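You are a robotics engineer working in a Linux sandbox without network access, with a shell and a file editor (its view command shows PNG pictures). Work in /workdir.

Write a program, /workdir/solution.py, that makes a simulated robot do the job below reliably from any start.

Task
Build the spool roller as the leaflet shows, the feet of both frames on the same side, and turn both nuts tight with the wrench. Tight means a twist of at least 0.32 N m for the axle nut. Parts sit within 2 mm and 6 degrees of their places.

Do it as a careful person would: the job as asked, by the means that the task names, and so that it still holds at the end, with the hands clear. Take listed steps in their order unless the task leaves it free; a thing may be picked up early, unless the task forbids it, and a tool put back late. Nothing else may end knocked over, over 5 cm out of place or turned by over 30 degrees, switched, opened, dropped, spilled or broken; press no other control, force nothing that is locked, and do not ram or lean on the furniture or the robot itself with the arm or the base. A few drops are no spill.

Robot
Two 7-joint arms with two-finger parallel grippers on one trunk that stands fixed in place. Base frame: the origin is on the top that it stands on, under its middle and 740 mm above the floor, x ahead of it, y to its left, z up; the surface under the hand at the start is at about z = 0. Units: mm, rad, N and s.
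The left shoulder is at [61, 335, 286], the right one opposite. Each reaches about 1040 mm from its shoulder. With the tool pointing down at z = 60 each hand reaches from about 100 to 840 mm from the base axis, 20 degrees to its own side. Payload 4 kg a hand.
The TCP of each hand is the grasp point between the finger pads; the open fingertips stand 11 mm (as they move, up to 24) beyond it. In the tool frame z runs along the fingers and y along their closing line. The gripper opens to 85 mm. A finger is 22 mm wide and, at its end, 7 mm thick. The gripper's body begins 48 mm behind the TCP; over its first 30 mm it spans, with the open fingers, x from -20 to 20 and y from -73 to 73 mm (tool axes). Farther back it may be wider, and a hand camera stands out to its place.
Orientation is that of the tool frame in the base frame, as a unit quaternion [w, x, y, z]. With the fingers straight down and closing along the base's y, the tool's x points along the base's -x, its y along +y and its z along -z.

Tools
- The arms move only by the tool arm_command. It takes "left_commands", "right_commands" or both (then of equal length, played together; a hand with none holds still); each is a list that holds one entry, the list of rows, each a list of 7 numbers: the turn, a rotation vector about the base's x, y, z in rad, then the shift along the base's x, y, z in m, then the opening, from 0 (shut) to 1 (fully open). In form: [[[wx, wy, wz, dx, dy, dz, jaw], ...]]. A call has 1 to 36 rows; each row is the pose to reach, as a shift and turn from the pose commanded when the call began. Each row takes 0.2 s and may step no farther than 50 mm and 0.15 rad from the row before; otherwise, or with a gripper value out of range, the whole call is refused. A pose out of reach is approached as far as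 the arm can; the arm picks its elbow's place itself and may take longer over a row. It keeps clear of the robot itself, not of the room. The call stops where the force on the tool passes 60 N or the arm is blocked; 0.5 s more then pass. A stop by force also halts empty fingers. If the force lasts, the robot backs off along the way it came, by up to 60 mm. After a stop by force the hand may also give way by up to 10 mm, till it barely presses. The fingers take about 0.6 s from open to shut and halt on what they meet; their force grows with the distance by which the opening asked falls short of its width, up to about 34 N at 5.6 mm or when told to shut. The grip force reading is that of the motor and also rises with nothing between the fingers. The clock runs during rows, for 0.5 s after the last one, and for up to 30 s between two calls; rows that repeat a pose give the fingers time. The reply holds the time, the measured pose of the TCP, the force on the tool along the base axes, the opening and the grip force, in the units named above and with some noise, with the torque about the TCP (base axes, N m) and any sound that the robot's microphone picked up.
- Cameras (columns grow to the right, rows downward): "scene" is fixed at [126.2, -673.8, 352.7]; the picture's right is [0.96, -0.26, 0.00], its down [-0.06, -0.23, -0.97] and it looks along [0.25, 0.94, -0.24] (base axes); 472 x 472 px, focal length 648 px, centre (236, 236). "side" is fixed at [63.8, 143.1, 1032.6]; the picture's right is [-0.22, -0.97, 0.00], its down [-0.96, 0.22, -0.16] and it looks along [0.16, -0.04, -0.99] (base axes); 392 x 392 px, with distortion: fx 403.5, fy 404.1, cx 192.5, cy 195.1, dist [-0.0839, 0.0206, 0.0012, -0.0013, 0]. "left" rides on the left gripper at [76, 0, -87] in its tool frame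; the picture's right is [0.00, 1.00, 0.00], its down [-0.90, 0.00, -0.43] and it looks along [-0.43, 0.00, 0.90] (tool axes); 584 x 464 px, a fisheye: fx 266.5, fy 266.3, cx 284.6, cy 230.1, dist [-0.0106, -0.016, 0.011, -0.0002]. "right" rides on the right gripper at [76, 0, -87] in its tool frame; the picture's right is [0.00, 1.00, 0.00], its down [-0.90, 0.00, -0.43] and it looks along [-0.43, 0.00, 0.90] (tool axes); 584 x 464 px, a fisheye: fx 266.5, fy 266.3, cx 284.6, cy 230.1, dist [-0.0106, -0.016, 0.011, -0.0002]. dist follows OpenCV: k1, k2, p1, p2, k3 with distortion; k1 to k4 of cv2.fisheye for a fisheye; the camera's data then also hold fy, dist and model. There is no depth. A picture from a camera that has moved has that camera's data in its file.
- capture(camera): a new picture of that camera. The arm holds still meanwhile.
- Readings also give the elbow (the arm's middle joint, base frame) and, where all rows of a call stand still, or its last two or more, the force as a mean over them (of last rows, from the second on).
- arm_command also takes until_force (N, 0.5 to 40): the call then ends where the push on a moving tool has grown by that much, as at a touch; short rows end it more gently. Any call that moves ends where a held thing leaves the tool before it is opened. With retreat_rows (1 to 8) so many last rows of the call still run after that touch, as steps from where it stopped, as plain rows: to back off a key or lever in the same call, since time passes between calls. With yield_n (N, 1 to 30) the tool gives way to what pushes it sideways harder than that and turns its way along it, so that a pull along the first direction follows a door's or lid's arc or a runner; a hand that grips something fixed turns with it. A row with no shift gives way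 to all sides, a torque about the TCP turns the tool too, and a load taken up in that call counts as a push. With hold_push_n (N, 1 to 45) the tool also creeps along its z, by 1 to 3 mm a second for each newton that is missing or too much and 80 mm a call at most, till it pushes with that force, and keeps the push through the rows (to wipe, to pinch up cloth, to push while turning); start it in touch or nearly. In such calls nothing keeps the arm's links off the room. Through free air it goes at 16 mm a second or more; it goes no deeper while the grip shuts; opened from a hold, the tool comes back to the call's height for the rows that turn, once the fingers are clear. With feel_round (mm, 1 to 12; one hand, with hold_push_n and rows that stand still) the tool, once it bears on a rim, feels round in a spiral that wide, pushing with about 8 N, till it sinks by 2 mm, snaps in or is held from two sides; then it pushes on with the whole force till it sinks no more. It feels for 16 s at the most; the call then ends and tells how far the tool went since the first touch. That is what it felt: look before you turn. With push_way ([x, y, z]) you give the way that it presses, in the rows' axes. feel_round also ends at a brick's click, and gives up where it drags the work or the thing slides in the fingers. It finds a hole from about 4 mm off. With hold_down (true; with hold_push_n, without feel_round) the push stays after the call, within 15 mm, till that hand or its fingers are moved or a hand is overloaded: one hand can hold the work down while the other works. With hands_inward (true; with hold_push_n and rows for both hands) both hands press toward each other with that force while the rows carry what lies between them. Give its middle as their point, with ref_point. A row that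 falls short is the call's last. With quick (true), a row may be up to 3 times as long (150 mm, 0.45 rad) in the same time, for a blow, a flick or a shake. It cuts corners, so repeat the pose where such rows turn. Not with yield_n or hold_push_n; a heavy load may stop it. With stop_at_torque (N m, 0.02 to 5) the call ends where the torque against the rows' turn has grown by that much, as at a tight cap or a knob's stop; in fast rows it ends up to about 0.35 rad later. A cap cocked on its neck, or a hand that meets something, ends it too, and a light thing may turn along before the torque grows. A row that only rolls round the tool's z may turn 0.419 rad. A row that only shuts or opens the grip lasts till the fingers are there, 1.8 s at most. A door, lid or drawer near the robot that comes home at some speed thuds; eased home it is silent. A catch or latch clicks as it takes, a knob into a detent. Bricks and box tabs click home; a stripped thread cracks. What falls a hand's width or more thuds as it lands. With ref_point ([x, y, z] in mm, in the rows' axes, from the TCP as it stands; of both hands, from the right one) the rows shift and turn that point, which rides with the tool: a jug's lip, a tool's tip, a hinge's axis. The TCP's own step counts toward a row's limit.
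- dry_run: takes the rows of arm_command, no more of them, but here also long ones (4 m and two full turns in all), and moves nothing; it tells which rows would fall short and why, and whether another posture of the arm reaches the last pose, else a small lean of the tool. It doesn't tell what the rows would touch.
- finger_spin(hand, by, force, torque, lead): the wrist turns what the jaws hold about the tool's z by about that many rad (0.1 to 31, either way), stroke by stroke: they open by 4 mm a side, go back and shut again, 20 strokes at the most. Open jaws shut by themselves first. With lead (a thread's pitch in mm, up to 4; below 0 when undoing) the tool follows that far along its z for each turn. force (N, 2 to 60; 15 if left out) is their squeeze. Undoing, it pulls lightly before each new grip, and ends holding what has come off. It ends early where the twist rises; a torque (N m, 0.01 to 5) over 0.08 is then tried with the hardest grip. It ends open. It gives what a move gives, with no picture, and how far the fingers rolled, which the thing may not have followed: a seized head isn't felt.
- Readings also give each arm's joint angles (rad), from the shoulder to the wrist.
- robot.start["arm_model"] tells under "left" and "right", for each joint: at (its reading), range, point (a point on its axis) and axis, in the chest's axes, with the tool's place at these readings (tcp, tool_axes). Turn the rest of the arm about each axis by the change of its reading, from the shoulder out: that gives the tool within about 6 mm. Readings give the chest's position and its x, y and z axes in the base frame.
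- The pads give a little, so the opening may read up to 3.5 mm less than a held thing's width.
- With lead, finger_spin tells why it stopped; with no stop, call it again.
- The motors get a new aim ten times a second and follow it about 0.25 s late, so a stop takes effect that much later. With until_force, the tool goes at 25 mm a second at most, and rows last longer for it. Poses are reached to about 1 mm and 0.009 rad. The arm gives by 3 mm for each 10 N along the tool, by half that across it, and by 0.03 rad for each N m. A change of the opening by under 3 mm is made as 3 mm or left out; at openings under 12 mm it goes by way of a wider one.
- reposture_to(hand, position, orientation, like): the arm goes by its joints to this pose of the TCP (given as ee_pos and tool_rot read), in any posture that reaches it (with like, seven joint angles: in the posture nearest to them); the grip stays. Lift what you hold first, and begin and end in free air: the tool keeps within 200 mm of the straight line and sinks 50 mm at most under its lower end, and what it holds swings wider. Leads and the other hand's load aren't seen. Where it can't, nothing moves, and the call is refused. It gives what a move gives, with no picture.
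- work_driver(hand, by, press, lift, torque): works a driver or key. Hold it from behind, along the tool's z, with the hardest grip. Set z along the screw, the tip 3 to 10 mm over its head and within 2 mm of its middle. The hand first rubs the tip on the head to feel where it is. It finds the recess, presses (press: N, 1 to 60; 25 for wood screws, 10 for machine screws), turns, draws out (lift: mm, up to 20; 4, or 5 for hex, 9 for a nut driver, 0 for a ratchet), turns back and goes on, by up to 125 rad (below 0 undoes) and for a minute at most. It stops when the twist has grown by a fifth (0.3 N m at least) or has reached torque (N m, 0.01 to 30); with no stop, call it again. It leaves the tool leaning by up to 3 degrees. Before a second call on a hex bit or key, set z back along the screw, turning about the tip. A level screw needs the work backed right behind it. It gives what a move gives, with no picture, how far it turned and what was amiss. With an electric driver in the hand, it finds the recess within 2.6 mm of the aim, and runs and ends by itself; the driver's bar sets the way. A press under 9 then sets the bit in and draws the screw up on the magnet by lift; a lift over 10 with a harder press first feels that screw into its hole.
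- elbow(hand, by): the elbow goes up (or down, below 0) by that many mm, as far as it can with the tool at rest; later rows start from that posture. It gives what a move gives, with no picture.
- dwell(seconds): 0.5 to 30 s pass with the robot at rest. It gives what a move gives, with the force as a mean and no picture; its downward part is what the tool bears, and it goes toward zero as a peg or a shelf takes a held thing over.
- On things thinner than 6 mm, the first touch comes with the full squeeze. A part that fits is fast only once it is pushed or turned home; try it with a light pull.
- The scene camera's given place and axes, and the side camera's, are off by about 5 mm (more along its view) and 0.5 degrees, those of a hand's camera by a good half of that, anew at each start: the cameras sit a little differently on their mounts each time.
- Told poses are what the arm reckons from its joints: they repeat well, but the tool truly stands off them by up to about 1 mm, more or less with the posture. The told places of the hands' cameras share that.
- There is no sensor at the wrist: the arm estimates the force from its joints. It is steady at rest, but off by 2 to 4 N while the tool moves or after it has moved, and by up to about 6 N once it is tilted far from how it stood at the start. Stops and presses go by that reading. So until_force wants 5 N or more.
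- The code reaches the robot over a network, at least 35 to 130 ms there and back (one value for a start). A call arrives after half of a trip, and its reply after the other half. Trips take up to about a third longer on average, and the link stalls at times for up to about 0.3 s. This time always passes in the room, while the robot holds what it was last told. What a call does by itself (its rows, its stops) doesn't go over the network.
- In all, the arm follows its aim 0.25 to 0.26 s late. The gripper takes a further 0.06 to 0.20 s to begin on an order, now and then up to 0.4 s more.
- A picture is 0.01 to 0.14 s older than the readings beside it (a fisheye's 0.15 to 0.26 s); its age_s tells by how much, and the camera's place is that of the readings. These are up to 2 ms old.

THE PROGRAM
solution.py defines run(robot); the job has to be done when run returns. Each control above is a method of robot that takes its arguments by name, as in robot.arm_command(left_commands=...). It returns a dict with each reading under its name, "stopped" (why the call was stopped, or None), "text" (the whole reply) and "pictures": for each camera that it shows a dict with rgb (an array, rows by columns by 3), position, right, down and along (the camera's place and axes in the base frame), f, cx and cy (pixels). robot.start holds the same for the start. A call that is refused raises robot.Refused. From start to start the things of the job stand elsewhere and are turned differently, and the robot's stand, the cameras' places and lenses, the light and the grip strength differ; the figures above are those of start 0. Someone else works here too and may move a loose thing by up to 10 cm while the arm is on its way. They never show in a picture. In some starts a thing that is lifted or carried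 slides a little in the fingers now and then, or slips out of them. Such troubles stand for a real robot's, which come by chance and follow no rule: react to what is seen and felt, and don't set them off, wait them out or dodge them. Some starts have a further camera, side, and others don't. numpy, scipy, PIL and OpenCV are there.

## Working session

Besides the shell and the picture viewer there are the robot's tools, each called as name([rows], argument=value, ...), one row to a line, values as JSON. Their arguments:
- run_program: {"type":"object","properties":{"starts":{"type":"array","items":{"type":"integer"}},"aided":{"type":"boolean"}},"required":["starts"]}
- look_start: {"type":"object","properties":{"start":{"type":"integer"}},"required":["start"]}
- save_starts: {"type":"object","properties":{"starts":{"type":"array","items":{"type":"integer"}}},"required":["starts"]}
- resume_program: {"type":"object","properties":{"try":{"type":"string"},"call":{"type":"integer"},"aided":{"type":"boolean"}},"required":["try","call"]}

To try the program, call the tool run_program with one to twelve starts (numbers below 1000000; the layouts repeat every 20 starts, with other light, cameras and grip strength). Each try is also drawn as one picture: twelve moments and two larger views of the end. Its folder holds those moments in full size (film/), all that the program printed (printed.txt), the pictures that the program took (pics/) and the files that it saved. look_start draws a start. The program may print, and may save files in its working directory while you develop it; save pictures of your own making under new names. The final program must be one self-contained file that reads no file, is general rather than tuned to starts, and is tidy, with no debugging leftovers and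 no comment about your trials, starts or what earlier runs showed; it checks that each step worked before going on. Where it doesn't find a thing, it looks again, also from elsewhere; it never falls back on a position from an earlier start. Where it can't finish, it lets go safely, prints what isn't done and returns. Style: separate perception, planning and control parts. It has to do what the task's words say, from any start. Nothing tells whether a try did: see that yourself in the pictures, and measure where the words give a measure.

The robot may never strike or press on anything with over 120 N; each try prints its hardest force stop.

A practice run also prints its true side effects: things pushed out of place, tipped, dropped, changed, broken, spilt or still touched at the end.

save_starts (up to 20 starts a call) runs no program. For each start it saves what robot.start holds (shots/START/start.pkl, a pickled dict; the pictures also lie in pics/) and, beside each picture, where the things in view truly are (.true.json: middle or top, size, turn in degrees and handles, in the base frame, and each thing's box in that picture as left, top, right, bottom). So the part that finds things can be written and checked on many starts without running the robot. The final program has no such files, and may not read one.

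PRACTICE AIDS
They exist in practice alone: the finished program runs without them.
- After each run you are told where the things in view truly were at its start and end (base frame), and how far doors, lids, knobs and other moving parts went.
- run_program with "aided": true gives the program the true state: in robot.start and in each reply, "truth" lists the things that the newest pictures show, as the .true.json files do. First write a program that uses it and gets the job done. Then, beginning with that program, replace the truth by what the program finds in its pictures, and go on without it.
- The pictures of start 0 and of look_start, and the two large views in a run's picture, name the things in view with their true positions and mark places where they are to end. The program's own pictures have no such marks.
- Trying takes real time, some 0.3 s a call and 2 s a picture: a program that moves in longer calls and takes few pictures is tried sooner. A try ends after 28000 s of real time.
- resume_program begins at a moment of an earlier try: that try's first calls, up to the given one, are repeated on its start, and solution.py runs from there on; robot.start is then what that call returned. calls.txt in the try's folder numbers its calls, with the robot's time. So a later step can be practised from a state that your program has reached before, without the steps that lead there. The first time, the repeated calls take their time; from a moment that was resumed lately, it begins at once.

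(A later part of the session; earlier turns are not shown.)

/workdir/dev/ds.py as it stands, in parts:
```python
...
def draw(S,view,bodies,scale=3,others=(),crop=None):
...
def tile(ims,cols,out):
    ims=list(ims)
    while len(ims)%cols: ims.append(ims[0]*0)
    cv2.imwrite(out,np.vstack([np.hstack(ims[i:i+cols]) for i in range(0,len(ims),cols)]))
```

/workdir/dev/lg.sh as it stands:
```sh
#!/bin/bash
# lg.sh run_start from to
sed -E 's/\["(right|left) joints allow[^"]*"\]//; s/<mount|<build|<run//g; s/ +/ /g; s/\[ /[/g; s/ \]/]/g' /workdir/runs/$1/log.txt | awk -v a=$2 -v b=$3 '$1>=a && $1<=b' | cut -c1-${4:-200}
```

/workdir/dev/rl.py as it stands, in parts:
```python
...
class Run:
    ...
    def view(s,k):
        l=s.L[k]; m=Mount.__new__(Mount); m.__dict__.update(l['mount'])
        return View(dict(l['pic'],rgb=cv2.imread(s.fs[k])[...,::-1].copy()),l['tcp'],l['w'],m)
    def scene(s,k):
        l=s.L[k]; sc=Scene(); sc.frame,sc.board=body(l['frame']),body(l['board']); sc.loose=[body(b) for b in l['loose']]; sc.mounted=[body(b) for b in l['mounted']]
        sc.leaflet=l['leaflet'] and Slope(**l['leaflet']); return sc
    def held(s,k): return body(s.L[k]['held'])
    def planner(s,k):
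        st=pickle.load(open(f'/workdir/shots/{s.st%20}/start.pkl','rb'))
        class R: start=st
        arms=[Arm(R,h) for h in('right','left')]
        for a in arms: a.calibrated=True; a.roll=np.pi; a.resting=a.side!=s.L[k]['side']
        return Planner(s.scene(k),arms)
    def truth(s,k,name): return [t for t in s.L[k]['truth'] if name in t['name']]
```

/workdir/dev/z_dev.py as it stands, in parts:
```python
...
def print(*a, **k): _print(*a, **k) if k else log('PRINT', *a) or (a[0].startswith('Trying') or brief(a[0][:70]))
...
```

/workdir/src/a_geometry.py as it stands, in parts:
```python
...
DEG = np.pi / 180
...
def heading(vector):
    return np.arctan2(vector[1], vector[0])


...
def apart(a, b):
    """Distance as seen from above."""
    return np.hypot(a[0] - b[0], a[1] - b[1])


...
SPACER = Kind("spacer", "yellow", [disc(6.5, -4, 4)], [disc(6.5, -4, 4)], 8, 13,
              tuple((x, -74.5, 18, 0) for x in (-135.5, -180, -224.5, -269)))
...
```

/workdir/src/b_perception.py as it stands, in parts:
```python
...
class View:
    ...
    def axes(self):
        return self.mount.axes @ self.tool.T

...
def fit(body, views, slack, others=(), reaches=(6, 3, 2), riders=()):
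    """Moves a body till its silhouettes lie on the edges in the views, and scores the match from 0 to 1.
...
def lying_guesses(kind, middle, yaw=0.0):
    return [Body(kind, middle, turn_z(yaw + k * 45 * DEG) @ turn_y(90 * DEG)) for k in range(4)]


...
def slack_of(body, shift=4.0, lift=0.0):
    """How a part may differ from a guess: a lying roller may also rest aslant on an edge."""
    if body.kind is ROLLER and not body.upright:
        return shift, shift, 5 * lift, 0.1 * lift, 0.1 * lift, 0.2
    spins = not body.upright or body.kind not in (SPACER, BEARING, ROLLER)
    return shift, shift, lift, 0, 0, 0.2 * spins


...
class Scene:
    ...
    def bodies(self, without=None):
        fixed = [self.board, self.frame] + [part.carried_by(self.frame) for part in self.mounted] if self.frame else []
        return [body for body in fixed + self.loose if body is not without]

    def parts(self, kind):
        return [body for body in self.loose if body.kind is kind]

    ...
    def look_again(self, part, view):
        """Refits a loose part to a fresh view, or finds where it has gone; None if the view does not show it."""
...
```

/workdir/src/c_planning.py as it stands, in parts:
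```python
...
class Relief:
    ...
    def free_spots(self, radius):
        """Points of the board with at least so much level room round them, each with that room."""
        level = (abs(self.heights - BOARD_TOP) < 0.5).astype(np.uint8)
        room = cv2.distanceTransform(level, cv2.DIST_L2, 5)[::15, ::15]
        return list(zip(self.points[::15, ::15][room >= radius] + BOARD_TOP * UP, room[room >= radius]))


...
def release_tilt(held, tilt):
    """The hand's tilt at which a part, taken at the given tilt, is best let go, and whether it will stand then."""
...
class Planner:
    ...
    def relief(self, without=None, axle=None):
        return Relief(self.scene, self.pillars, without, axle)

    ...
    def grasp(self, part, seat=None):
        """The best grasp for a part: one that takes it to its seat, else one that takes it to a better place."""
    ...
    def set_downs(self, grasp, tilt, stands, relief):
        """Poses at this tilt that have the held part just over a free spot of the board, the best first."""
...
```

```bash
cd /workdir && cat runs/012_start161/printed.txt | cut -c1-900; grep -n "##\|grasp\|look_again\|^.*part " runs/012_start161/log.txt | cut -c1-220 | head -70
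```

```text
found14 |rspac [the fingers missed the spacer] |rspac h0.2 |rspac* |rspac* |rspac* |rspac* |rspac* [the spacer could not be stood up] |rspac* |rspac* |rspac* |rspac* |rspac* [the spacer could not be stood up] |rspac* |rspac* |rspac* |rspac* |rspac* [the spacer could not be stood up] |rspac* |rspac* |rspac* |rspac* |rspac* [the spacer could not be stood up] |rspac* |rspac* |rspac* |rspac* |rspac* [the spacer could not be stood up] ABORT t=770 wall=1284
40:  50.6 part roller [298.12 283.82  48.11] up s0.89 truth-est [-0.12  0.18 -0.11] tilt 0
41:  50.6 part roller [336.93 -64.38  48.28] up s0.85 truth-est [ 0.07  0.38 -0.28] tilt 0
42:  50.6 part side frame [ 330.69 -191.19   28.  ] up s0.84 truth-est [-0.69  1.19  0.  ] tilt 0
43:  50.6 part bearing [240.07 127.57  22.5 ] up s0.80 truth-est [-0.07  0.43  0.5 ] tilt 0
44:  50.6 part bearing [240.05 177.62  22.5 ] up s0.80 truth-est [-0.05  0.38  0.5 ] tilt 0
45:  50.6 part bearing [240.   227.63  22.5 ] up s0.84 truth-est [-0.    0.37  0.5 ] tilt 0
46:  50.6 part bearing [240.09 277.6   22.5 ] up s0.83 truth-est [-0.09  0.4   0.5 ] tilt 0
47:  50.6 part spanner [ 187.34 -259.78   28.  ] up s0.58 truth-est [-0.42  1.28  0.  ] tilt 2
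48:  50.6 part nut [ 254.98 -140.41   25.25] up s0.77 truth-est [ 0.02  0.41 -0.25] tilt 0
49:  50.6 part nut [ 255.04 -195.58   25.25] up s0.77 truth-est [-0.04  0.58 -0.25] tilt 0
50:  50.6 part spacer [139.37  52.42   6.5 ] lying s0.85 truth-est [-0.37  0.58 -0.5 ] tilt 90
51:  50.6 part spacer [237.85 359.49   4.  ] up s0.78 truth-est [ 0.15 -0.49  0.  ] tilt 0
52:  50.6 part spacer [173.71 -11.51  18.  ] up s0.77 truth-est [0.29 0.51 0.  ] tilt 0
53:  50.6 part spacer [191.87 -42.38  18.  ] up s0.76 truth-est [0.13 0.38 0.  ] tilt 0
55:  50.6 ## found14
59:  58.4 look_again spacer [173.71 -11.11  18.  ] up s0.74 truth-est [0.29 0.11 0.  ] tilt 0 moved 0.4
60:  58.4 ## |rspac
61:  58.4 grasp Pose(place=array([173.71, -11.11,  40.39]), yaw=np.float64(2.356194490192345), tilt=np.float64(0.0)) [ 0.    0.   22.39] 0.10849019656209914
66:  66.8 ## [the fingers missed the spacer]
73:  76.1 look_again spacer [191.4  -42.47  18.  ] up s0.79 truth-est [0.6  0.47 0.  ] tilt 0 moved 0.5
78:  83.6 look_again spacer [191.84 -42.72  18.  ] up s0.73 truth-est [0.16 0.72 0.  ] tilt 0 moved 0.5
83:  90.7 look_again spacer [192.15 -42.36  18.  ] up s0.79 truth-est [-0.15  0.36  0.  ] tilt 0 moved 0.5
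84:  90.7 ## |rspac
85:  90.7 grasp Pose(place=array([192.15, -42.36,  40.39]), yaw=np.float64(6.021385919380437), tilt=np.float64(0.0)) [ 0.    0.   22.39] 0.3799175692118521
104: 114.3 ## h0.2
108: 121.8 look_again spacer [139.9   52.46   6.5 ] lying s0.85 truth-est [-0.9   0.54 -0.5 ] tilt 90 moved 0.5
109: 121.8 ## |rspac*
110: 121.8 grasp Pose(place=array([130.92,  52.96,  25.89]), yaw=np.float64(3.085951070062021), tilt=np.float64(0.0)) [ 9.    0.   19.39] 13.046514249162673
123: 147.7 look_again spacer [302.4  120.12  20.5 ] lying s0.63 truth-est [ 0.6  -0.12 -0.5 ] tilt 90 moved 1.6
128: 155.0 look_again spacer [303.71 118.8   20.5 ] lying s0.56 truth-est [-0.71  1.2  -0.5 ] tilt 90 moved 1.9
133: 161.2 look_again spacer [304.49 118.79  20.5 ] lying s0.53 truth-est [-1.49  1.21 -0.5 ] tilt 90 moved 0.8
134: 161.2 ## |rspac*
135: 161.2 grasp Pose(place=array([306.8 , 125.4 ,  39.89]), yaw=np.float64(4.376482418943921), tilt=np.float64(0.0)) [-7.    0.   19.39] 5.049208681830617
148: 187.0 look_again spacer [306.45 120.1   20.5 ] lying s0.84 truth-est [-0.45  0.9  -0.5 ] tilt 90 moved 0.5
153: 194.8 look_again spacer [306.39 120.16  20.5 ] lying s0.69 truth-est [-0.39  0.84 -0.5 ] tilt 90 moved 0.1
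154: 194.8 ## |rspac*
155: 194.8 grasp Pose(place=array([312.81, 117.36,  39.89]), yaw=np.float64(2.731279366622763), tilt=np.float64(0.0)) [-7.   -0.   19.39] 5.011036312378515
168: 219.8 look_again spacer [302.79 121.69  20.5 ] lying s0.67 truth-est [0.21 0.31 0.5 ] tilt 90 moved 1.4
169: 219.8 ## |rspac*
170: 219.8 grasp Pose(place=array([309.76, 120.98,  39.89]), yaw=np.float64(3.039786823908875), tilt=np.float64(0.0)) [-7.    0.   19.39] 5.0141611672489645
183: 245.4 look_again spacer [305.95 119.68  20.5 ] lying s0.59 truth-est [ 0.05  0.32 -0.5 ] tilt 90 moved 2.0
184: 245.4 ## |rspac*
185: 245.4 grasp Pose(place=array([312.95, 119.98,  39.89]), yaw=np.float64(3.184917430849882), tilt=np.float64(0.0)) [-7.    0.   19.39] 5.000230047757554
194: 265.1 ## [the spacer could not be stood up]
201: 271.1 look_again spacer [304.4  120.92  20.5 ] lying s0.61 truth-est [ 0.6   0.08 -0.5 ] tilt 90 moved 0.4
202: 271.1 ## |rspac*
203: 271.1 grasp Pose(place=array([311.39, 121.14,  39.89]), yaw=np.float64(3.1725596722824703), tilt=np.float64(0.0)) [-7.    0.   19.39] 5.000398356651187
216: 296.5 look_again spacer [303.55 120.11  20.5 ] lying s0.60 truth-est [ 0.45 -0.11 -0.5 ] tilt 90 moved 0.5
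217: 296.5 ## |rspac*
218: 296.5 grasp Pose(place=array([310.54, 120.33,  39.89]), yaw=np.float64(3.1724719564112633), tilt=np.float64(0.0)) [-7.    0.   19.39] 5.000957999894543
231: 321.3 look_again spacer [304.42 120.15  20.5 ] lying s0.61 truth-est [ 0.58 -0.15 -0.5 ] tilt 90 moved 0.4
232: 321.3 ## |rspac*
233: 321.3 grasp Pose(place=array([311.4 , 120.59,  39.89]), yaw=np.float64(3.203838282840862), tilt=np.float64(0.0)) [-7.   -0.   19.39] 5.004604806846222
246: 346.5 look_again spacer [304.66 121.19  20.5 ] lying s0.60 truth-est [ 0.34 -0.19 -0.5 ] tilt 90 moved 0.7
247: 346.5 ## |rspac*
248: 346.5 grasp Pose(place=array([311.66, 121.27,  39.89]), yaw=np.float64(3.153452795808726), tilt=np.float64(0.0)) [-7.    0.   19.39] 5.004580008121116
261: 371.3 look_again spacer [304.15 120.06  20.5 ] lying s0.61 truth-est [-0.15 -0.06 -0.5 ] tilt 90 moved 0.2
262: 371.3 ## |rspac*
263: 371.3 grasp Pose(place=array([311.15, 119.97,  39.89]), yaw=np.float64(3.1288198129228313), tilt=np.float64(0.0)) [-7.    0.   19.39] 5.009873000762319
272: 391.2 ## [the spacer could not be stood up]
279: 397.1 look_again spacer [304.02 120.04  20.5 ] lying s0.62 truth-est [-0.02 -0.04 -0.5 ] tilt 90 moved 0.0
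280: 397.1 ## |rspac*
281: 397.1 grasp Pose(place=array([311.02, 120.02,  39.89]), yaw=np.float64(3.1388630659390753), tilt=np.float64(0.0)) [-7.    0.   19.39] 5.0085040298867884
294: 422.1 look_again spacer [304.67 119.88  20.5 ] lying s0.62 truth-est [ 0.33  0.12 -0.5 ] tilt 90 moved 0.7
295: 422.1 ## |rspac*
296: 422.1 grasp Pose(place=array([311.67, 120.03,  39.89]), yaw=np.float64(3.163110851411124), tilt=np.float64(0.0)) [-7.   -0.   19.39] 5.002805330900154
309: 447.3 look_again spacer [303.58 119.82  20.5 ] lying s0.61 truth-est [ 0.42  0.18 -0.5 ] tilt 90 moved 0.5
310: 447.3 ## |rspac*
311: 447.3 grasp Pose(place=array([310.58, 119.9 ,  39.89]), yaw=np.float64(3.1541967469788337), tilt=np.float64(0.0)) [-7.   -0.   19.39] 5.005946507449062
324: 472.3 look_again spacer [304.36 120.05  20.5 ] lying s0.58 truth-est [ 0.64 -0.05 -0.5 ] tilt 90 moved 0.4
```

```bash
cd /workdir && for s in 159 160 162; do cat runs/012_start$s/printed.txt | cut -c1-700; grep -n "##\|grasp\|look_again\|^.*part spacer" runs/012_start$s/log.txt | grep -v "bearing\|roller\|nut\|frame" | cut -c1-200 | head -32; done
```

```text
found14 |rspac h0.6 |rspac h0.9 |rbear h88.1 f-1.2 |rbear h84.8 f-0.9 |rroll HAND1.6 h-1.2 f-1.1 |rroll h-1.0 f-0.8 |rbear h28.8 f-1.2 |rbear h22.3 f-1.3 |rspac* [the fingers missed the spacer] |rspac h-0.5 |rspac* [the fingers missed the spacer] |rspac* [the right arm fell short of its pose] Not done: the right arm fell short of its pose. While withdrawing: the right arm fell short of its pose. While withdrawing: the right arm fell short of its pose. While withdrawing: the right arm fell short of its pose. t=503 wall=1142
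50:  49.5 part spacer [190.61  99.03   6.5 ] lying s0.88 truth-est [-0.61 -0.03 -0.5 ] tilt 90
51:  49.5 part spacer [185.14 249.32   4.  ] up s0.77 truth-est [-0.14 -0.32  0.  ] tilt 0
52:  49.5 part spacer [205.91  -6.22  18.  ] up s0.74 truth-est [0.09 0.22 0.  ] tilt 0
53:  49.5 part spacer [259.27 134.15  18.  ] up s0.71 truth-est [-0.27 -0.15  0.  ] tilt 0
55:  49.5 ## found14
59:  57.7 look_again spacer [205.85  -5.97  18.  ] up s0.74 truth-est [ 0.15 -0.03  0.  ] tilt 0 moved 0.3
64:  65.1 look_again spacer [205.34  -6.39  18.  ] up s0.78 truth-est [0.66 0.39 0.  ] tilt 0 moved 0.7
65:  65.1 ## |rspac
66:  65.1 grasp Pose(place=array([205.34,  -6.39,  40.39]), yaw=np.float64(3.6651914291880923), tilt=np.float64(0.0)) [ 0.    0.   22.39] 0.058297313670617995
85:  88.1 ## h0.6
89:  92.7 look_again spacer [259.31 133.65  18.  ] up s0.75 truth-est [-0.31  0.35  0.  ] tilt 0 moved 0.5
90:  92.7 ## |rspac
91:  92.7 grasp Pose(place=array([259.31, 133.65,  40.39]), yaw=np.float64(3.4033920413889427), tilt=np.float64(0.0)) [ 0.    0.   22.39] 0.07480656147593844
110: 116.2 ## h0.9
120: 127.3 ## |rbear
121: 127.3 grasp Pose(place=array([290.44, 127.74,  44.15]), yaw=np.float64(4.71238898038469), tilt=np.float64(0.0)) [ 0.    0.   21.65] 0.011258592682511016
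146: 152.9 ## h88.1
165: 183.1 ## f-1.2
170: 187.3 ## |rbear
171: 187.3 grasp Pose(place=array([290.36, 178.1 ,  44.15]), yaw=np.float64(0.0), tilt=np.float64(0.0)) [ 0.    0.   21.65] 0.024938867768234375
196: 212.8 ## h84.8
211: 239.1 ## f-0.9
216: 243.7 ## |rroll
217: 243.7 grasp Pose(place=array([411.57,  92.77,  85.19]), yaw=np.float64(5.759586531581287), tilt=np.float64(0.0)) [ 0.    0.   37.05] 0.007391533604350542
227: 255.3 ## HAND1.6
237: 267.6 ## h-1.2
244: 277.7 ## f-1.1
249: 281.5 ## |rroll
250: 281.5 grasp Pose(place=array([408.72, 191.02,  85.14]), yaw=np.float64(4.1887902047863905), tilt=np.float64(0.0)) [ 0.    0.   37.05] 0.002460019444253181
269: 305.7 ## h-1.0
276: 314.0 ## f-0.8
281: 318.6 ## |rbear
found14 |rspac HAND2.1 h0.0 |rspac h-0.1 |rbear h88.2 f-0.7 |rbear h90.3 f-0.8 |rroll h-0.5 f-1.0 |rroll h-1.3 f-0.9 |rbear/8 h28.4 f-0.9 |rbear/16 h27.6 f-1.0 [found no way to take the spacer] |rspac* |rspac* |rspac PROBEa1.3 h6.6 f-1.5 [found no way to take the spacer] [found no way to take the spacer] [found no way to take the spacer] [found no way to take the spacer] |rspac* |rspac* |rspac h- h0.6 |rside h0.3 |rnut n5.8 spin33 n2.8 spin18S n-0.1 |rnut HAND1.5 n6.0 spin34 n2.9 spin18S n-0.1 |rspan flat0.26@1.12 TIGHT0.60@0.36 flat0.16@1.12 flat0.24@1.12 flat0.20@1.12 ABORT t=1280 wall=7505
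49:  49.7 part spacer [189.86 319.62   6.5 ] lying s0.85 truth-est [ 0.14 -0.62 -0.5 ] tilt 90
50:  49.7 part spacer [192.1  290.11   6.5 ] lying s0.84 truth-est [-1.1  -1.11 -0.5 ] tilt 90
51:  49.7 part spacer [239.65 161.68  18.  ] up s0.77 truth-est [ 0.35 -0.68  0.  ] tilt 0
52:  49.7 part spacer [208.46 186.7   18.  ] up s0.74 truth-est [ 0.54 -0.7   0.  ] tilt 0
54:  49.7 ## found14
58:  57.5 look_again spacer [239.85 161.6   18.  ] up s0.78 truth-est [ 0.15 -0.6   0.  ] tilt 0 moved 0.2
59:  57.5 ## |rspac
60:  57.5 grasp Pose(place=array([239.85, 161.6 ,  40.39]), yaw=np.float64(2.0943951023931953), tilt=np.float64(0.0)) [ 0.    0.   22.39] 0.11533330532291691
70:  70.3 ## HAND2.1
80:  81.0 ## h0.0
84:  86.0 look_again spacer [208.72 185.75  18.  ] up s0.66 truth-est [0.28 0.25 0.  ] tilt 0 moved 1.0
85:  86.0 ## |rspac
86:  86.0 grasp Pose(place=array([208.72, 185.75,  40.39]), yaw=np.float64(3.6651914291880923), tilt=np.float64(0.0)) [ 0.    0.   22.39] 0.024261896083193603
105: 109.6 ## h-0.1
110: 113.9 ## |rbear
111: 113.9 grasp Pose(place=array([290.28, 227.8 ,  44.15]), yaw=np.float64(3.9269908169872414), tilt=np.float64(0.0)) [ 0.    0.   21.65] 0.0514312647237353
136: 139.6 ## h88.2
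155: 167.6 ## f-0.7
160: 172.0 ## |rbear
161: 172.0 grasp Pose(place=array([290.15, 277.93,  44.15]), yaw=np.float64(3.4033920413889427), tilt=np.float64(0.0)) [ 0.    0.   21.65] 0.03615003133483399
185: 196.7 ## h90.3
204: 226.0 ## f-0.8
209: 231.0 ## |rroll
210: 231.0 grasp Pose(place=array([352.78,  96.62,  84.8 ]), yaw=np.float64(6.021385919380437), tilt=np.float64(0.0)) [ 0.    0.   37.05] 0.06544254402627683
229: 254.5 ## h-0.5
236: 265.0 ## f-1.0
241: 268.7 ## |rroll
242: 268.7 grasp Pose(place=array([346.84, 261.85,  84.81]), yaw=np.float64(4.1887902047863905), tilt=np.float64(0.0)) [ 0.    0.   37.05] 0.2627853866131331
261: 292.7 ## h-1.3
268: 301.0 ## f-0.9
273: 305.5 ## |rbear/8
274: 305.5 grasp Pose(place=array([289.73, 325.23,  43.97]), yaw=np.float64(4.4505895925855405), tilt=np.float64(0.13962634015954636)) [-0.49  0.   21.61] 0.8616756543078716
found14 |rspac h1.3 |rspac h-0.1 |rbear h91.8 f-0.3 |rbear h87.8 f-0.2 |rroll h0.5 f-0.2 |rroll h0.3 f-0.1 |rbear h28.0 f-0.1 |rbear h28.1 f-0.2 |lspac h-0.5 |lspac* |lspac HAND1.6 h4.4 f-0.3 |lside/8 HAND1.5 h3.3 f-0.1 |lnut HAND3.7 [the nut did not meet the axle] n- |lnut HAND3.4 n6.7 spin38 n3.8 spin23S0.34 n0.7 |lnut n5.0 spin29 n3.6 spin22S0.35 n0.8 |lspan TIGHT0.83@0.72 flat0.17@1.12 flat0.20@1.12 flat0.30@1.12 flat0.20@1.12 flat0.15@1.12 flat0.19@1.12 ABORT t=1369 wall=7511
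50:  50.4 part spacer [356.25 214.95   6.5 ] lying s0.93 truth-est [-0.25  0.05 -0.5 ] tilt 90
51:  50.4 part spacer [187.68 -17.81   4.  ] up s0.90 truth-est [ 0.32 -0.19  0.  ] tilt 0
52:  50.4 part spacer [ 249.89 -167.04   18.  ] up s0.85 truth-est [0.11 0.04 0.  ] tilt 0
53:  50.4 part spacer [236.67 -14.77  18.  ] up s0.82 truth-est [ 0.33 -0.23  0.  ] tilt 0
55:  50.4 ## found14
59:  58.2 look_again spacer [236.84 -14.69  18.  ] up s0.71 truth-est [ 0.16 -0.31  0.  ] tilt 0 moved 0.2
60:  58.2 ## |rspac
61:  58.2 grasp Pose(place=array([236.84, -14.69,  40.39]), yaw=np.float64(2.0943951023931953), tilt=np.float64(0.0)) [ 0.    0.   22.39] 0.012600440285173518
80:  81.3 ## h1.3
84:  87.2 look_again spacer [188.07 -18.46   4.  ] up s0.79 truth-est [-0.07  0.46  0.  ] tilt 0 moved 0.8
85:  87.2 ## |rspac
86:  87.2 grasp Pose(place=array([181.07, -18.46,  26.39]), yaw=np.float64(3.141592653589793), tilt=np.float64(0.0)) [ 7.   -0.   22.39] 1.5992196706404838
105: 111.7 ## h-0.1
110: 116.4 ## |rbear
111: 116.4 grasp Pose(place=array([289.67,  28.05,  44.15]), yaw=np.float64(2.8797932657906435), tilt=np.float64(0.0)) [ 0.    0.   21.65] 0.025689886685513044
136: 141.5 ## h91.8
155: 172.2 ## f-0.3
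160: 176.9 ## |rbear
161: 176.9 grasp Pose(place=array([289.79,  78.11,  44.15]), yaw=np.float64(1.8325957145940461), tilt=np.float64(0.0)) [ 0.    0.   21.65] 0.01825110182065599
186: 202.9 ## h87.8
205: 234.9 ## f-0.2
215: 245.2 ## |rroll
216: 245.2 grasp Pose(place=array([ 382.99, -105.55,   85.06]), yaw=np.float64(4.974188368183839), tilt=np.float64(0.0)) [ 0.    0.   37.05] 0.009412803208465093
235: 269.1 ## h0.5
242: 278.5 ## f-0.2
247: 282.4 ## |rroll
248: 282.4 grasp Pose(place=array([392.14,  89.36,  85.02]), yaw=np.float64(3.9269908169872414), tilt=np.float64(0.0)) [ 0.    0.   37.05] 0.02601934619630617
267: 306.1 ## h0.3
274: 313.9 ## f-0.1
279: 318.7 ## |rbear
280: 318.7 grasp Pose(place=array([289.63, 127.93,  44.15]), yaw=np.float64(3.6651914291880923), tilt=np.float64(0.0)) [ 0.    0.   21.65] 0.02177935905648605
305: 344.6 ## h28.0
```

```bash
cd /workdir && dev/lg.sh 012_start161 58 70 230; echo; dev/lg.sh 012_start161 161 190 230; echo ---162; grep -n "lspac\*" runs/012_start162/log.txt; 
```

```text
 58.4 r take<fetch<attempt [173.5 -12. 120.2] y-224.8 t0.3 r67 d [-0.2 -0.5 -0.2] F [1.6 2.8 0.] T [-0.28 0.04 0.03] w 22.4 W97
 58.4 look 11
 58.4 look_again spacer [173.71 -11.11 18.] up s0.74 truth-est [0.29 0.11 0.] tilt 0 moved 0.4
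 58.4 ## |rspac
 58.4 grasp Pose(place=array([173.71, -11.11, 40.39]), yaw=np.float64(2.356194490192345), tilt=np.float64(0.0)) [0. 0. 22.39] 0.10849019656209914
 60.3 r go<pick<take<fetch [173.7 -11.2 120.1] y-224.8 t0.1 r67 d [-0. -0.1 -0.1] F [1.8 2.1 -0.8] T [-0.24 0.06 -0.05] w 22.4 W102
 64.5 r touch<pick<take<fetch [174. -10.8 40.2] y-224.8 t0.1 r68 d [0.3 0.3 -0.2] F [0.9 1. -0.7] T [-0.08 0.09 0.14] w 22.4 W108
 65.8 r nudge<grip<pick<take [174. -10.9 40.2] y-225.3 t0.2 r68 d [0.3 0.2 -0.2] F [0.6 1.6 0.] T [-0.16 -0.01 0.15] w 0.0 W110
 66.8 r nudge<grip<release<pick [174. -10.9 40.1] y-225.3 t0.2 r68 d [0.3 0.2 -0.3] F [0.6 1.5 0.1] T [-0.15 -0.01 0.15] w 8.0 W112
 66.8 ## [the fingers missed the spacer]
 66.8 PRINT Trying again: the fingers missed the spacer.
 68.0 r nudge<grip<release<free_hand [173.9 -10.9 40.1] y-225.3 t0.2 r68 d [0.2 0.2 -0.3] F [0.4 1.6 -0.2] T [-0.17 -0.03 0.15] w 16.6 W113
 69.8 r go<rise<clear_axle<free_hand [173.5 -11. 164.9] y-225.3 t0.1 r66 d [-0.2 0.1 0.7] F [0.7 2. -0.2] T [-0.05 0.03 -0.01] w 16.6 W115

 161.2 r take<fetch<attempt [306.5 125.4 120.3] y-115.8 t-0.1 r175 d [-0.3 0.3 -0.1] F [-0.3 1.1 -1.6] T [0.02 -0.13 0.05] w 22.4 W283
 161.2 look 20
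 161.2 look_again spacer [304.49 118.79 20.5] lying s0.53 truth-est [-1.49 1.21 -0.5] tilt 90 moved 0.8
 161.2 ## |rspac*
 161.2 grasp Pose(place=array([306.8 , 125.4 , 39.89]), yaw=np.float64(4.376482418943921), tilt=np.float64(0.0)) [-7. 0. 19.39] 5.049208681830617
 163.2 r go<pick<take<fetch [307.2 125.9 120.5] y-109.2 t0.2 r181 d [0.4 0.5 0.2] F [0.9 2.6 0.3] T [-0.18 0. 0.17] w 22.4 W287
 167.4 r touch<pick<take<fetch [306.8 124.8 38.7] y-109.2 t0.1 r179 d [0. -0.6 -1.2] F [-0.5 0.6 -0.3] T [0.11 -0.21 0.11] w 22.4 W291
 168.6 r nudge<grip<pick<take [306.6 125. 40.] y-109.2 t0.1 r179 d [-0.2 -0.4 0.1] F [0.2 1.3 0.2] T [0.03 -0.1 0.11] w 8.0 W294
 170.0 r go<rise<pick<take [306.5 124.5 55.8] y-109.3 t0.1 r179 d [-0.3 -0.9 -0.2] F [0.2 1.2 -0.8] T [-0.03 -0.09 0.03] w 8.0 W301
 174.3 r travel<put<lay_down<fetch [309.7 125.7 121.9] y-119.7 t0.1 r172 d [0.4 -0. -0.1] F [0.1 2.1 -1.5] T [-0.1 0.01 -0.02] w 8.0 W318
 179.2 r touch<put<lay_down<fetch [309.6 125.7 40.] y-120.2 t0.0 r170 d [0.3 -0. 2.] F [-0.7 1.4 0.7] T [-0.03 -0.24 0.03] w 8.0 stopped in row 20 (right hand): the force on the tool changed by as much as was asked; the W337
 180.2 r nudge<grip<release<put [309.5 125.7 39.9] y-120.2 t0.0 r170 d [-0.1 0. -0.1] F [-0.6 1.4 0.4] T [-0.02 -0.23 0.03] w 17.6 W340
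 181.8 r go<rise<put<lay_down [309.2 125.4 84.9] y-120.2 t0.1 r171 d [-0.4 -0.3 0.] F [0.6 1.8 -0.5] T [-0.17 0. 0.03] w 17.6 W342
 183.9 r travel<take<fetch<attempt [308.5 125.6 164.7] y-120.2 t0.0 r172 d [-0.7 0.2 0.6] F [1.4 1.9 -0.9] T [-0.01 0.15 -0.05] w 17.6 W345
 185.9 r travel<take<fetch<attempt [309.9 126.3 120.3] y-120.2 t-0.1 r172 d [0.4 0.2 -0.1] F [1. 2.3 -0.1] T [-0.17 0.02 0.09] w 22.4 W347
 187.0 r take<fetch<attempt [309.9 126.3 120.3] y-120.2 t0.0 r171 d [0.4 0.2 -0.1] F [1.1 2.1 -0.2] T [-0.15 0.03 0.1] w 22.4 W348
 187.0 look 21
 187.0 look_again spacer [306.45 120.1 20.5] lying s0.84 truth-est [-0.45 0.9 -0.5] tilt 90 moved 0.5
 189.7 r travel<take<fetch<attempt [309.9 126.7 164.5] y-120.2 t0.0 r172 d [0. 0.4 0.4] F [0.1 1.6 -0.1] T [-0.12 -0.07 0.16] w 22.4 W353
---162
417: 486.3 ## |lspac*
```

```bash
cd /workdir && cat dev/t15.py; cat dev/t20.py | head -40; cat dev/ds.py | head -50
```

```text
import sys; sys.path.insert(0,'dev')
from rl import *
ims=[]
for a in sys.argv[2:]:
    st,k=a.split(':'); r=Run('012_start'+st); k=int(k); im=cv2.imread(r.fs[k]); 
    im=cv2.resize(im[0:330,130:450],None,fx=1.5,fy=1.5,interpolation=cv2.INTER_CUBIC); cv2.putText(im,a,(5,20),0,.7,(0,0,255),2); ims.append(im)
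tile(ims,4,sys.argv[1])
import sys,os; os.chdir('/workdir/dev'); sys.path.insert(0,'.')
from rl import *
def rect(v,body,z,ext=(-30,30,-22,22),s=14):
    xs=np.arange(ext[0],ext[1],1/s); ys=np.arange(ext[3],ext[2],-1/s); X,Y=np.meshgrid(xs,ys)
    P=body.to_world(np.c_[X.ravel(),Y.ravel(),np.full(X.size,z)]); px=v.project(P).reshape(*X.shape,2).astype(np.float32)
    return cv2.remap(v.rgb[...,::-1].copy(),px[...,0],px[...,1],cv2.INTER_CUBIC)
if __name__=='__main__':
    ims=[]
    for a in sys.argv[2:]:
        st,k=a.split(':'); r=Run('012_start'+st); k=int(k); v=r.view(k); b=r.held(k).carried_by(v.hand[0]); s=11
        im=rect(v,b,3,s=s)
        for p in SPANNER.seen:
            q=np.c_[(p.outline[:,0]+30)*s,(22-p.outline[:,1])*s].astype(np.int32); cv2.polylines(im,[q],True,(0,255,0),1)
        cv2.putText(im,a,(5,20),0,.7,(0,0,255),2); ims.append(im)
    tile(ims,3,sys.argv[1])
import json,glob,pickle,sys,os,numpy as np,cv2
sys.path.insert(0,'/workdir/dev')
from cam import load
np.set_printoptions(precision=2,suppress=True,linewidth=200)
def src(g,parts='ab'):
    for f in sorted(glob.glob('/workdir/src/[%s]_*.py'%parts)): exec(compile(open(f).read(),f,'exec'),g)
def views008(S,st,run='008'):
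    d=f'/workdir/runs/{run}_start{st}'
    caps=[json.loads(l) for l in open(d+'/caps.jsonl')]
    fs=sorted(glob.glob(d+'/pics/*_right.png'))[1:]
    m=S['Mount'](load(fs[0]),np.array(caps[0]['p']),np.array(caps[0]['R']))
    V=[S['View'](load(f),c['p'],c['w'],m) for c,f in zip(caps,fs)]
    tr={}
    if os.path.exists(d+'/truth.pkl'):
        for t in pickle.load(open(d+'/truth.pkl','rb')):
            for x in (t or []): tr[(x['name'],tuple(x['centre']))]=x
    return m,V,list(tr.values())
def draw(S,view,bodies,scale=3,others=(),crop=None):
    im=cv2.resize(view.rgb[...,::-1].copy(),None,fx=scale,fy=scale,interpolation=cv2.INTER_CUBIC)
    for b in bodies:
        e=S['find_edges'](b,view,[o for o in others if o is not b],2)
        for p,q,s in zip(view.project(b.to_world(e.points)),e.found,e.strength):
            cv2.circle(im,tuple(np.round((p+.5)*scale-.5).astype(int)),1,(0,0,255) if s>.5 else (0,0,0),-1)
    if crop is not None:
        c=((view.project(np.array(crop[0],float))+.5)*scale).astype(int); h=crop[1]
        im=cv2.copyMakeBorder(im,h,h,h,h,0)[max(c[1],0):max(c[1],0)+2*h,max(c[0],0):max(c[0],0)+2*h]
        if im.shape[:2]!=(2*h,2*h): im=np.zeros((2*h,2*h,3),np.uint8)
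    return im
def tile(ims,cols,out):
    ims=list(ims)
    while len(ims)%cols: ims.append(ims[0]*0)
    cv2.imwrite(out,np.vstack([np.hstack(ims[i:i+cols]) for i in range(0,len(ims),cols)]))
```

```bash
cd /workdir && cat > dev/t31.py <<'P'
from rl import *
import time
r=Run('012_start161')
ims=[]
for k in (17,18,19,20,21,22,23,24):
    v=r.view(k); sc=r.scene(k); t=[t for t in r.truth(k,'spacer') if t['tilt']>45]
    t=min(t,key=lambda t:apart(t['centre'],v.tcp))
    p=min(sc.parts(SPACER),key=lambda b:apart(b.place,t['centre']))
    pl=r.planner(k); seen=pl.scene.look_again(min(pl.scene.parts(SPACER),key=lambda b:apart(b.place,t['centre'])),v)
    oth=sc.bodies(without=p)
    L=[fit(b,[v],slack_of(b,2),oth,(4,3,2)) for b in lying_guesses(SPACER,np.array(t['centre'],float))]
    print(k,t['centre'],'truth axis',(t['yaw']+90)%180,'prior %.0f'%(heading(p.axes[:,2])/DEG%180),p.score,'seen %.0f %.2f'%(heading(seen.axes[:,2])/DEG%180,seen.score),[('%.0f'%(heading(b.axes[:,2])/DEG%180),round(b.score,2)) for b in L])
    ims.append(draw(S,v,[seen],6,crop=(t['centre'],150)))
tile(ims,4,'/workdir/pics/a.png')
k=20; pl=r.planner(k); sc=pl.scene; p=min(sc.parts(SPACER),key=lambda b:apart(b.place,(304,119)))
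g=pl.grasp(p); print(g.pose,g.held.place,g.stands, release_tilt(g.held,0)); sc.loose.remove(p)
rel=pl.relief(); print(len(pl.set_downs(g,62*DEG,True,rel)), len(rel.free_spots(14.5)))
print(sc.leaflet, sc.board.place)
P
cd dev && python3 t31.py
```

```text
17 [139.0, 53.0, 6.0] truth axis 179.0 prior 179 0.8548326951009614 seen 177 0.85 [('178', np.float64(0.85)), ('52', np.float64(0.75)), ('110', np.float64(0.73)), ('127', np.float64(0.76))]
18 [303.0, 120.0, 20.0] truth axis 164.0 prior 165 0.0 seen 43 0.63 [('174', np.float64(0.57)), ('42', np.float64(0.63)), ('102', np.float64(0.58)), ('126', np.float64(0.58))]
19 [303.0, 120.0, 20.0] truth axis 164.0 prior 43 0.6320439890429482 seen 64 0.56 [('152', np.float64(0.62)), ('63', np.float64(0.56)), ('84', np.float64(0.54)), ('148', np.float64(0.62))]
20 [303.0, 120.0, 20.0] truth axis 164.0 prior 64 0.5644942469899762 seen 71 0.53 [('164', np.float64(0.77)), ('18', np.float64(0.44)), ('100', np.float64(0.48)), ('161', np.float64(0.78))]
21 [306.0, 121.0, 20.0] truth axis 150.0 prior 60 0.0 seen 152 0.84 [('152', np.float64(0.87)), ('55', np.float64(0.52)), ('132', np.float64(0.59)), ('150', np.float64(0.86))]
22 [306.0, 121.0, 20.0] truth axis 150.0 prior 152 0.8438888323791891 seen 156 0.69 [('2', np.float64(0.64)), ('32', np.float64(0.67)), ('93', np.float64(0.65)), ('132', np.float64(0.64))]
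23 [303.0, 122.0, 21.0] truth axis 167.0 prior 165 0.0 seen 174 0.67 [('178', np.float64(0.66)), ('42', np.float64(0.56)), ('104', np.float64(0.57)), ('129', np.float64(0.59))]
24 [306.0, 120.0, 20.0] truth axis 1.0 prior 0 0.0 seen 2 0.59 [('2', np.float64(0.59)), ('44', np.float64(0.49)), ('104', np.float64(0.38)), ('133', np.float64(0.47))]
Pose(place=array([306.77, 125.09,  39.89]), yaw=np.float64(4.259864565129272), tilt=np.float64(0.0)) [-7.    0.   19.39] True (np.float64(1.0821041362364843), True)
0 266
Slope(foot=array([403.71, -67.52,   0.  ]), back=array([ 1.  , -0.04, -0.  ]), rise=np.float64(1.7285215873383182), half_width=255.0) [256.03  10.33   7.  ]
```

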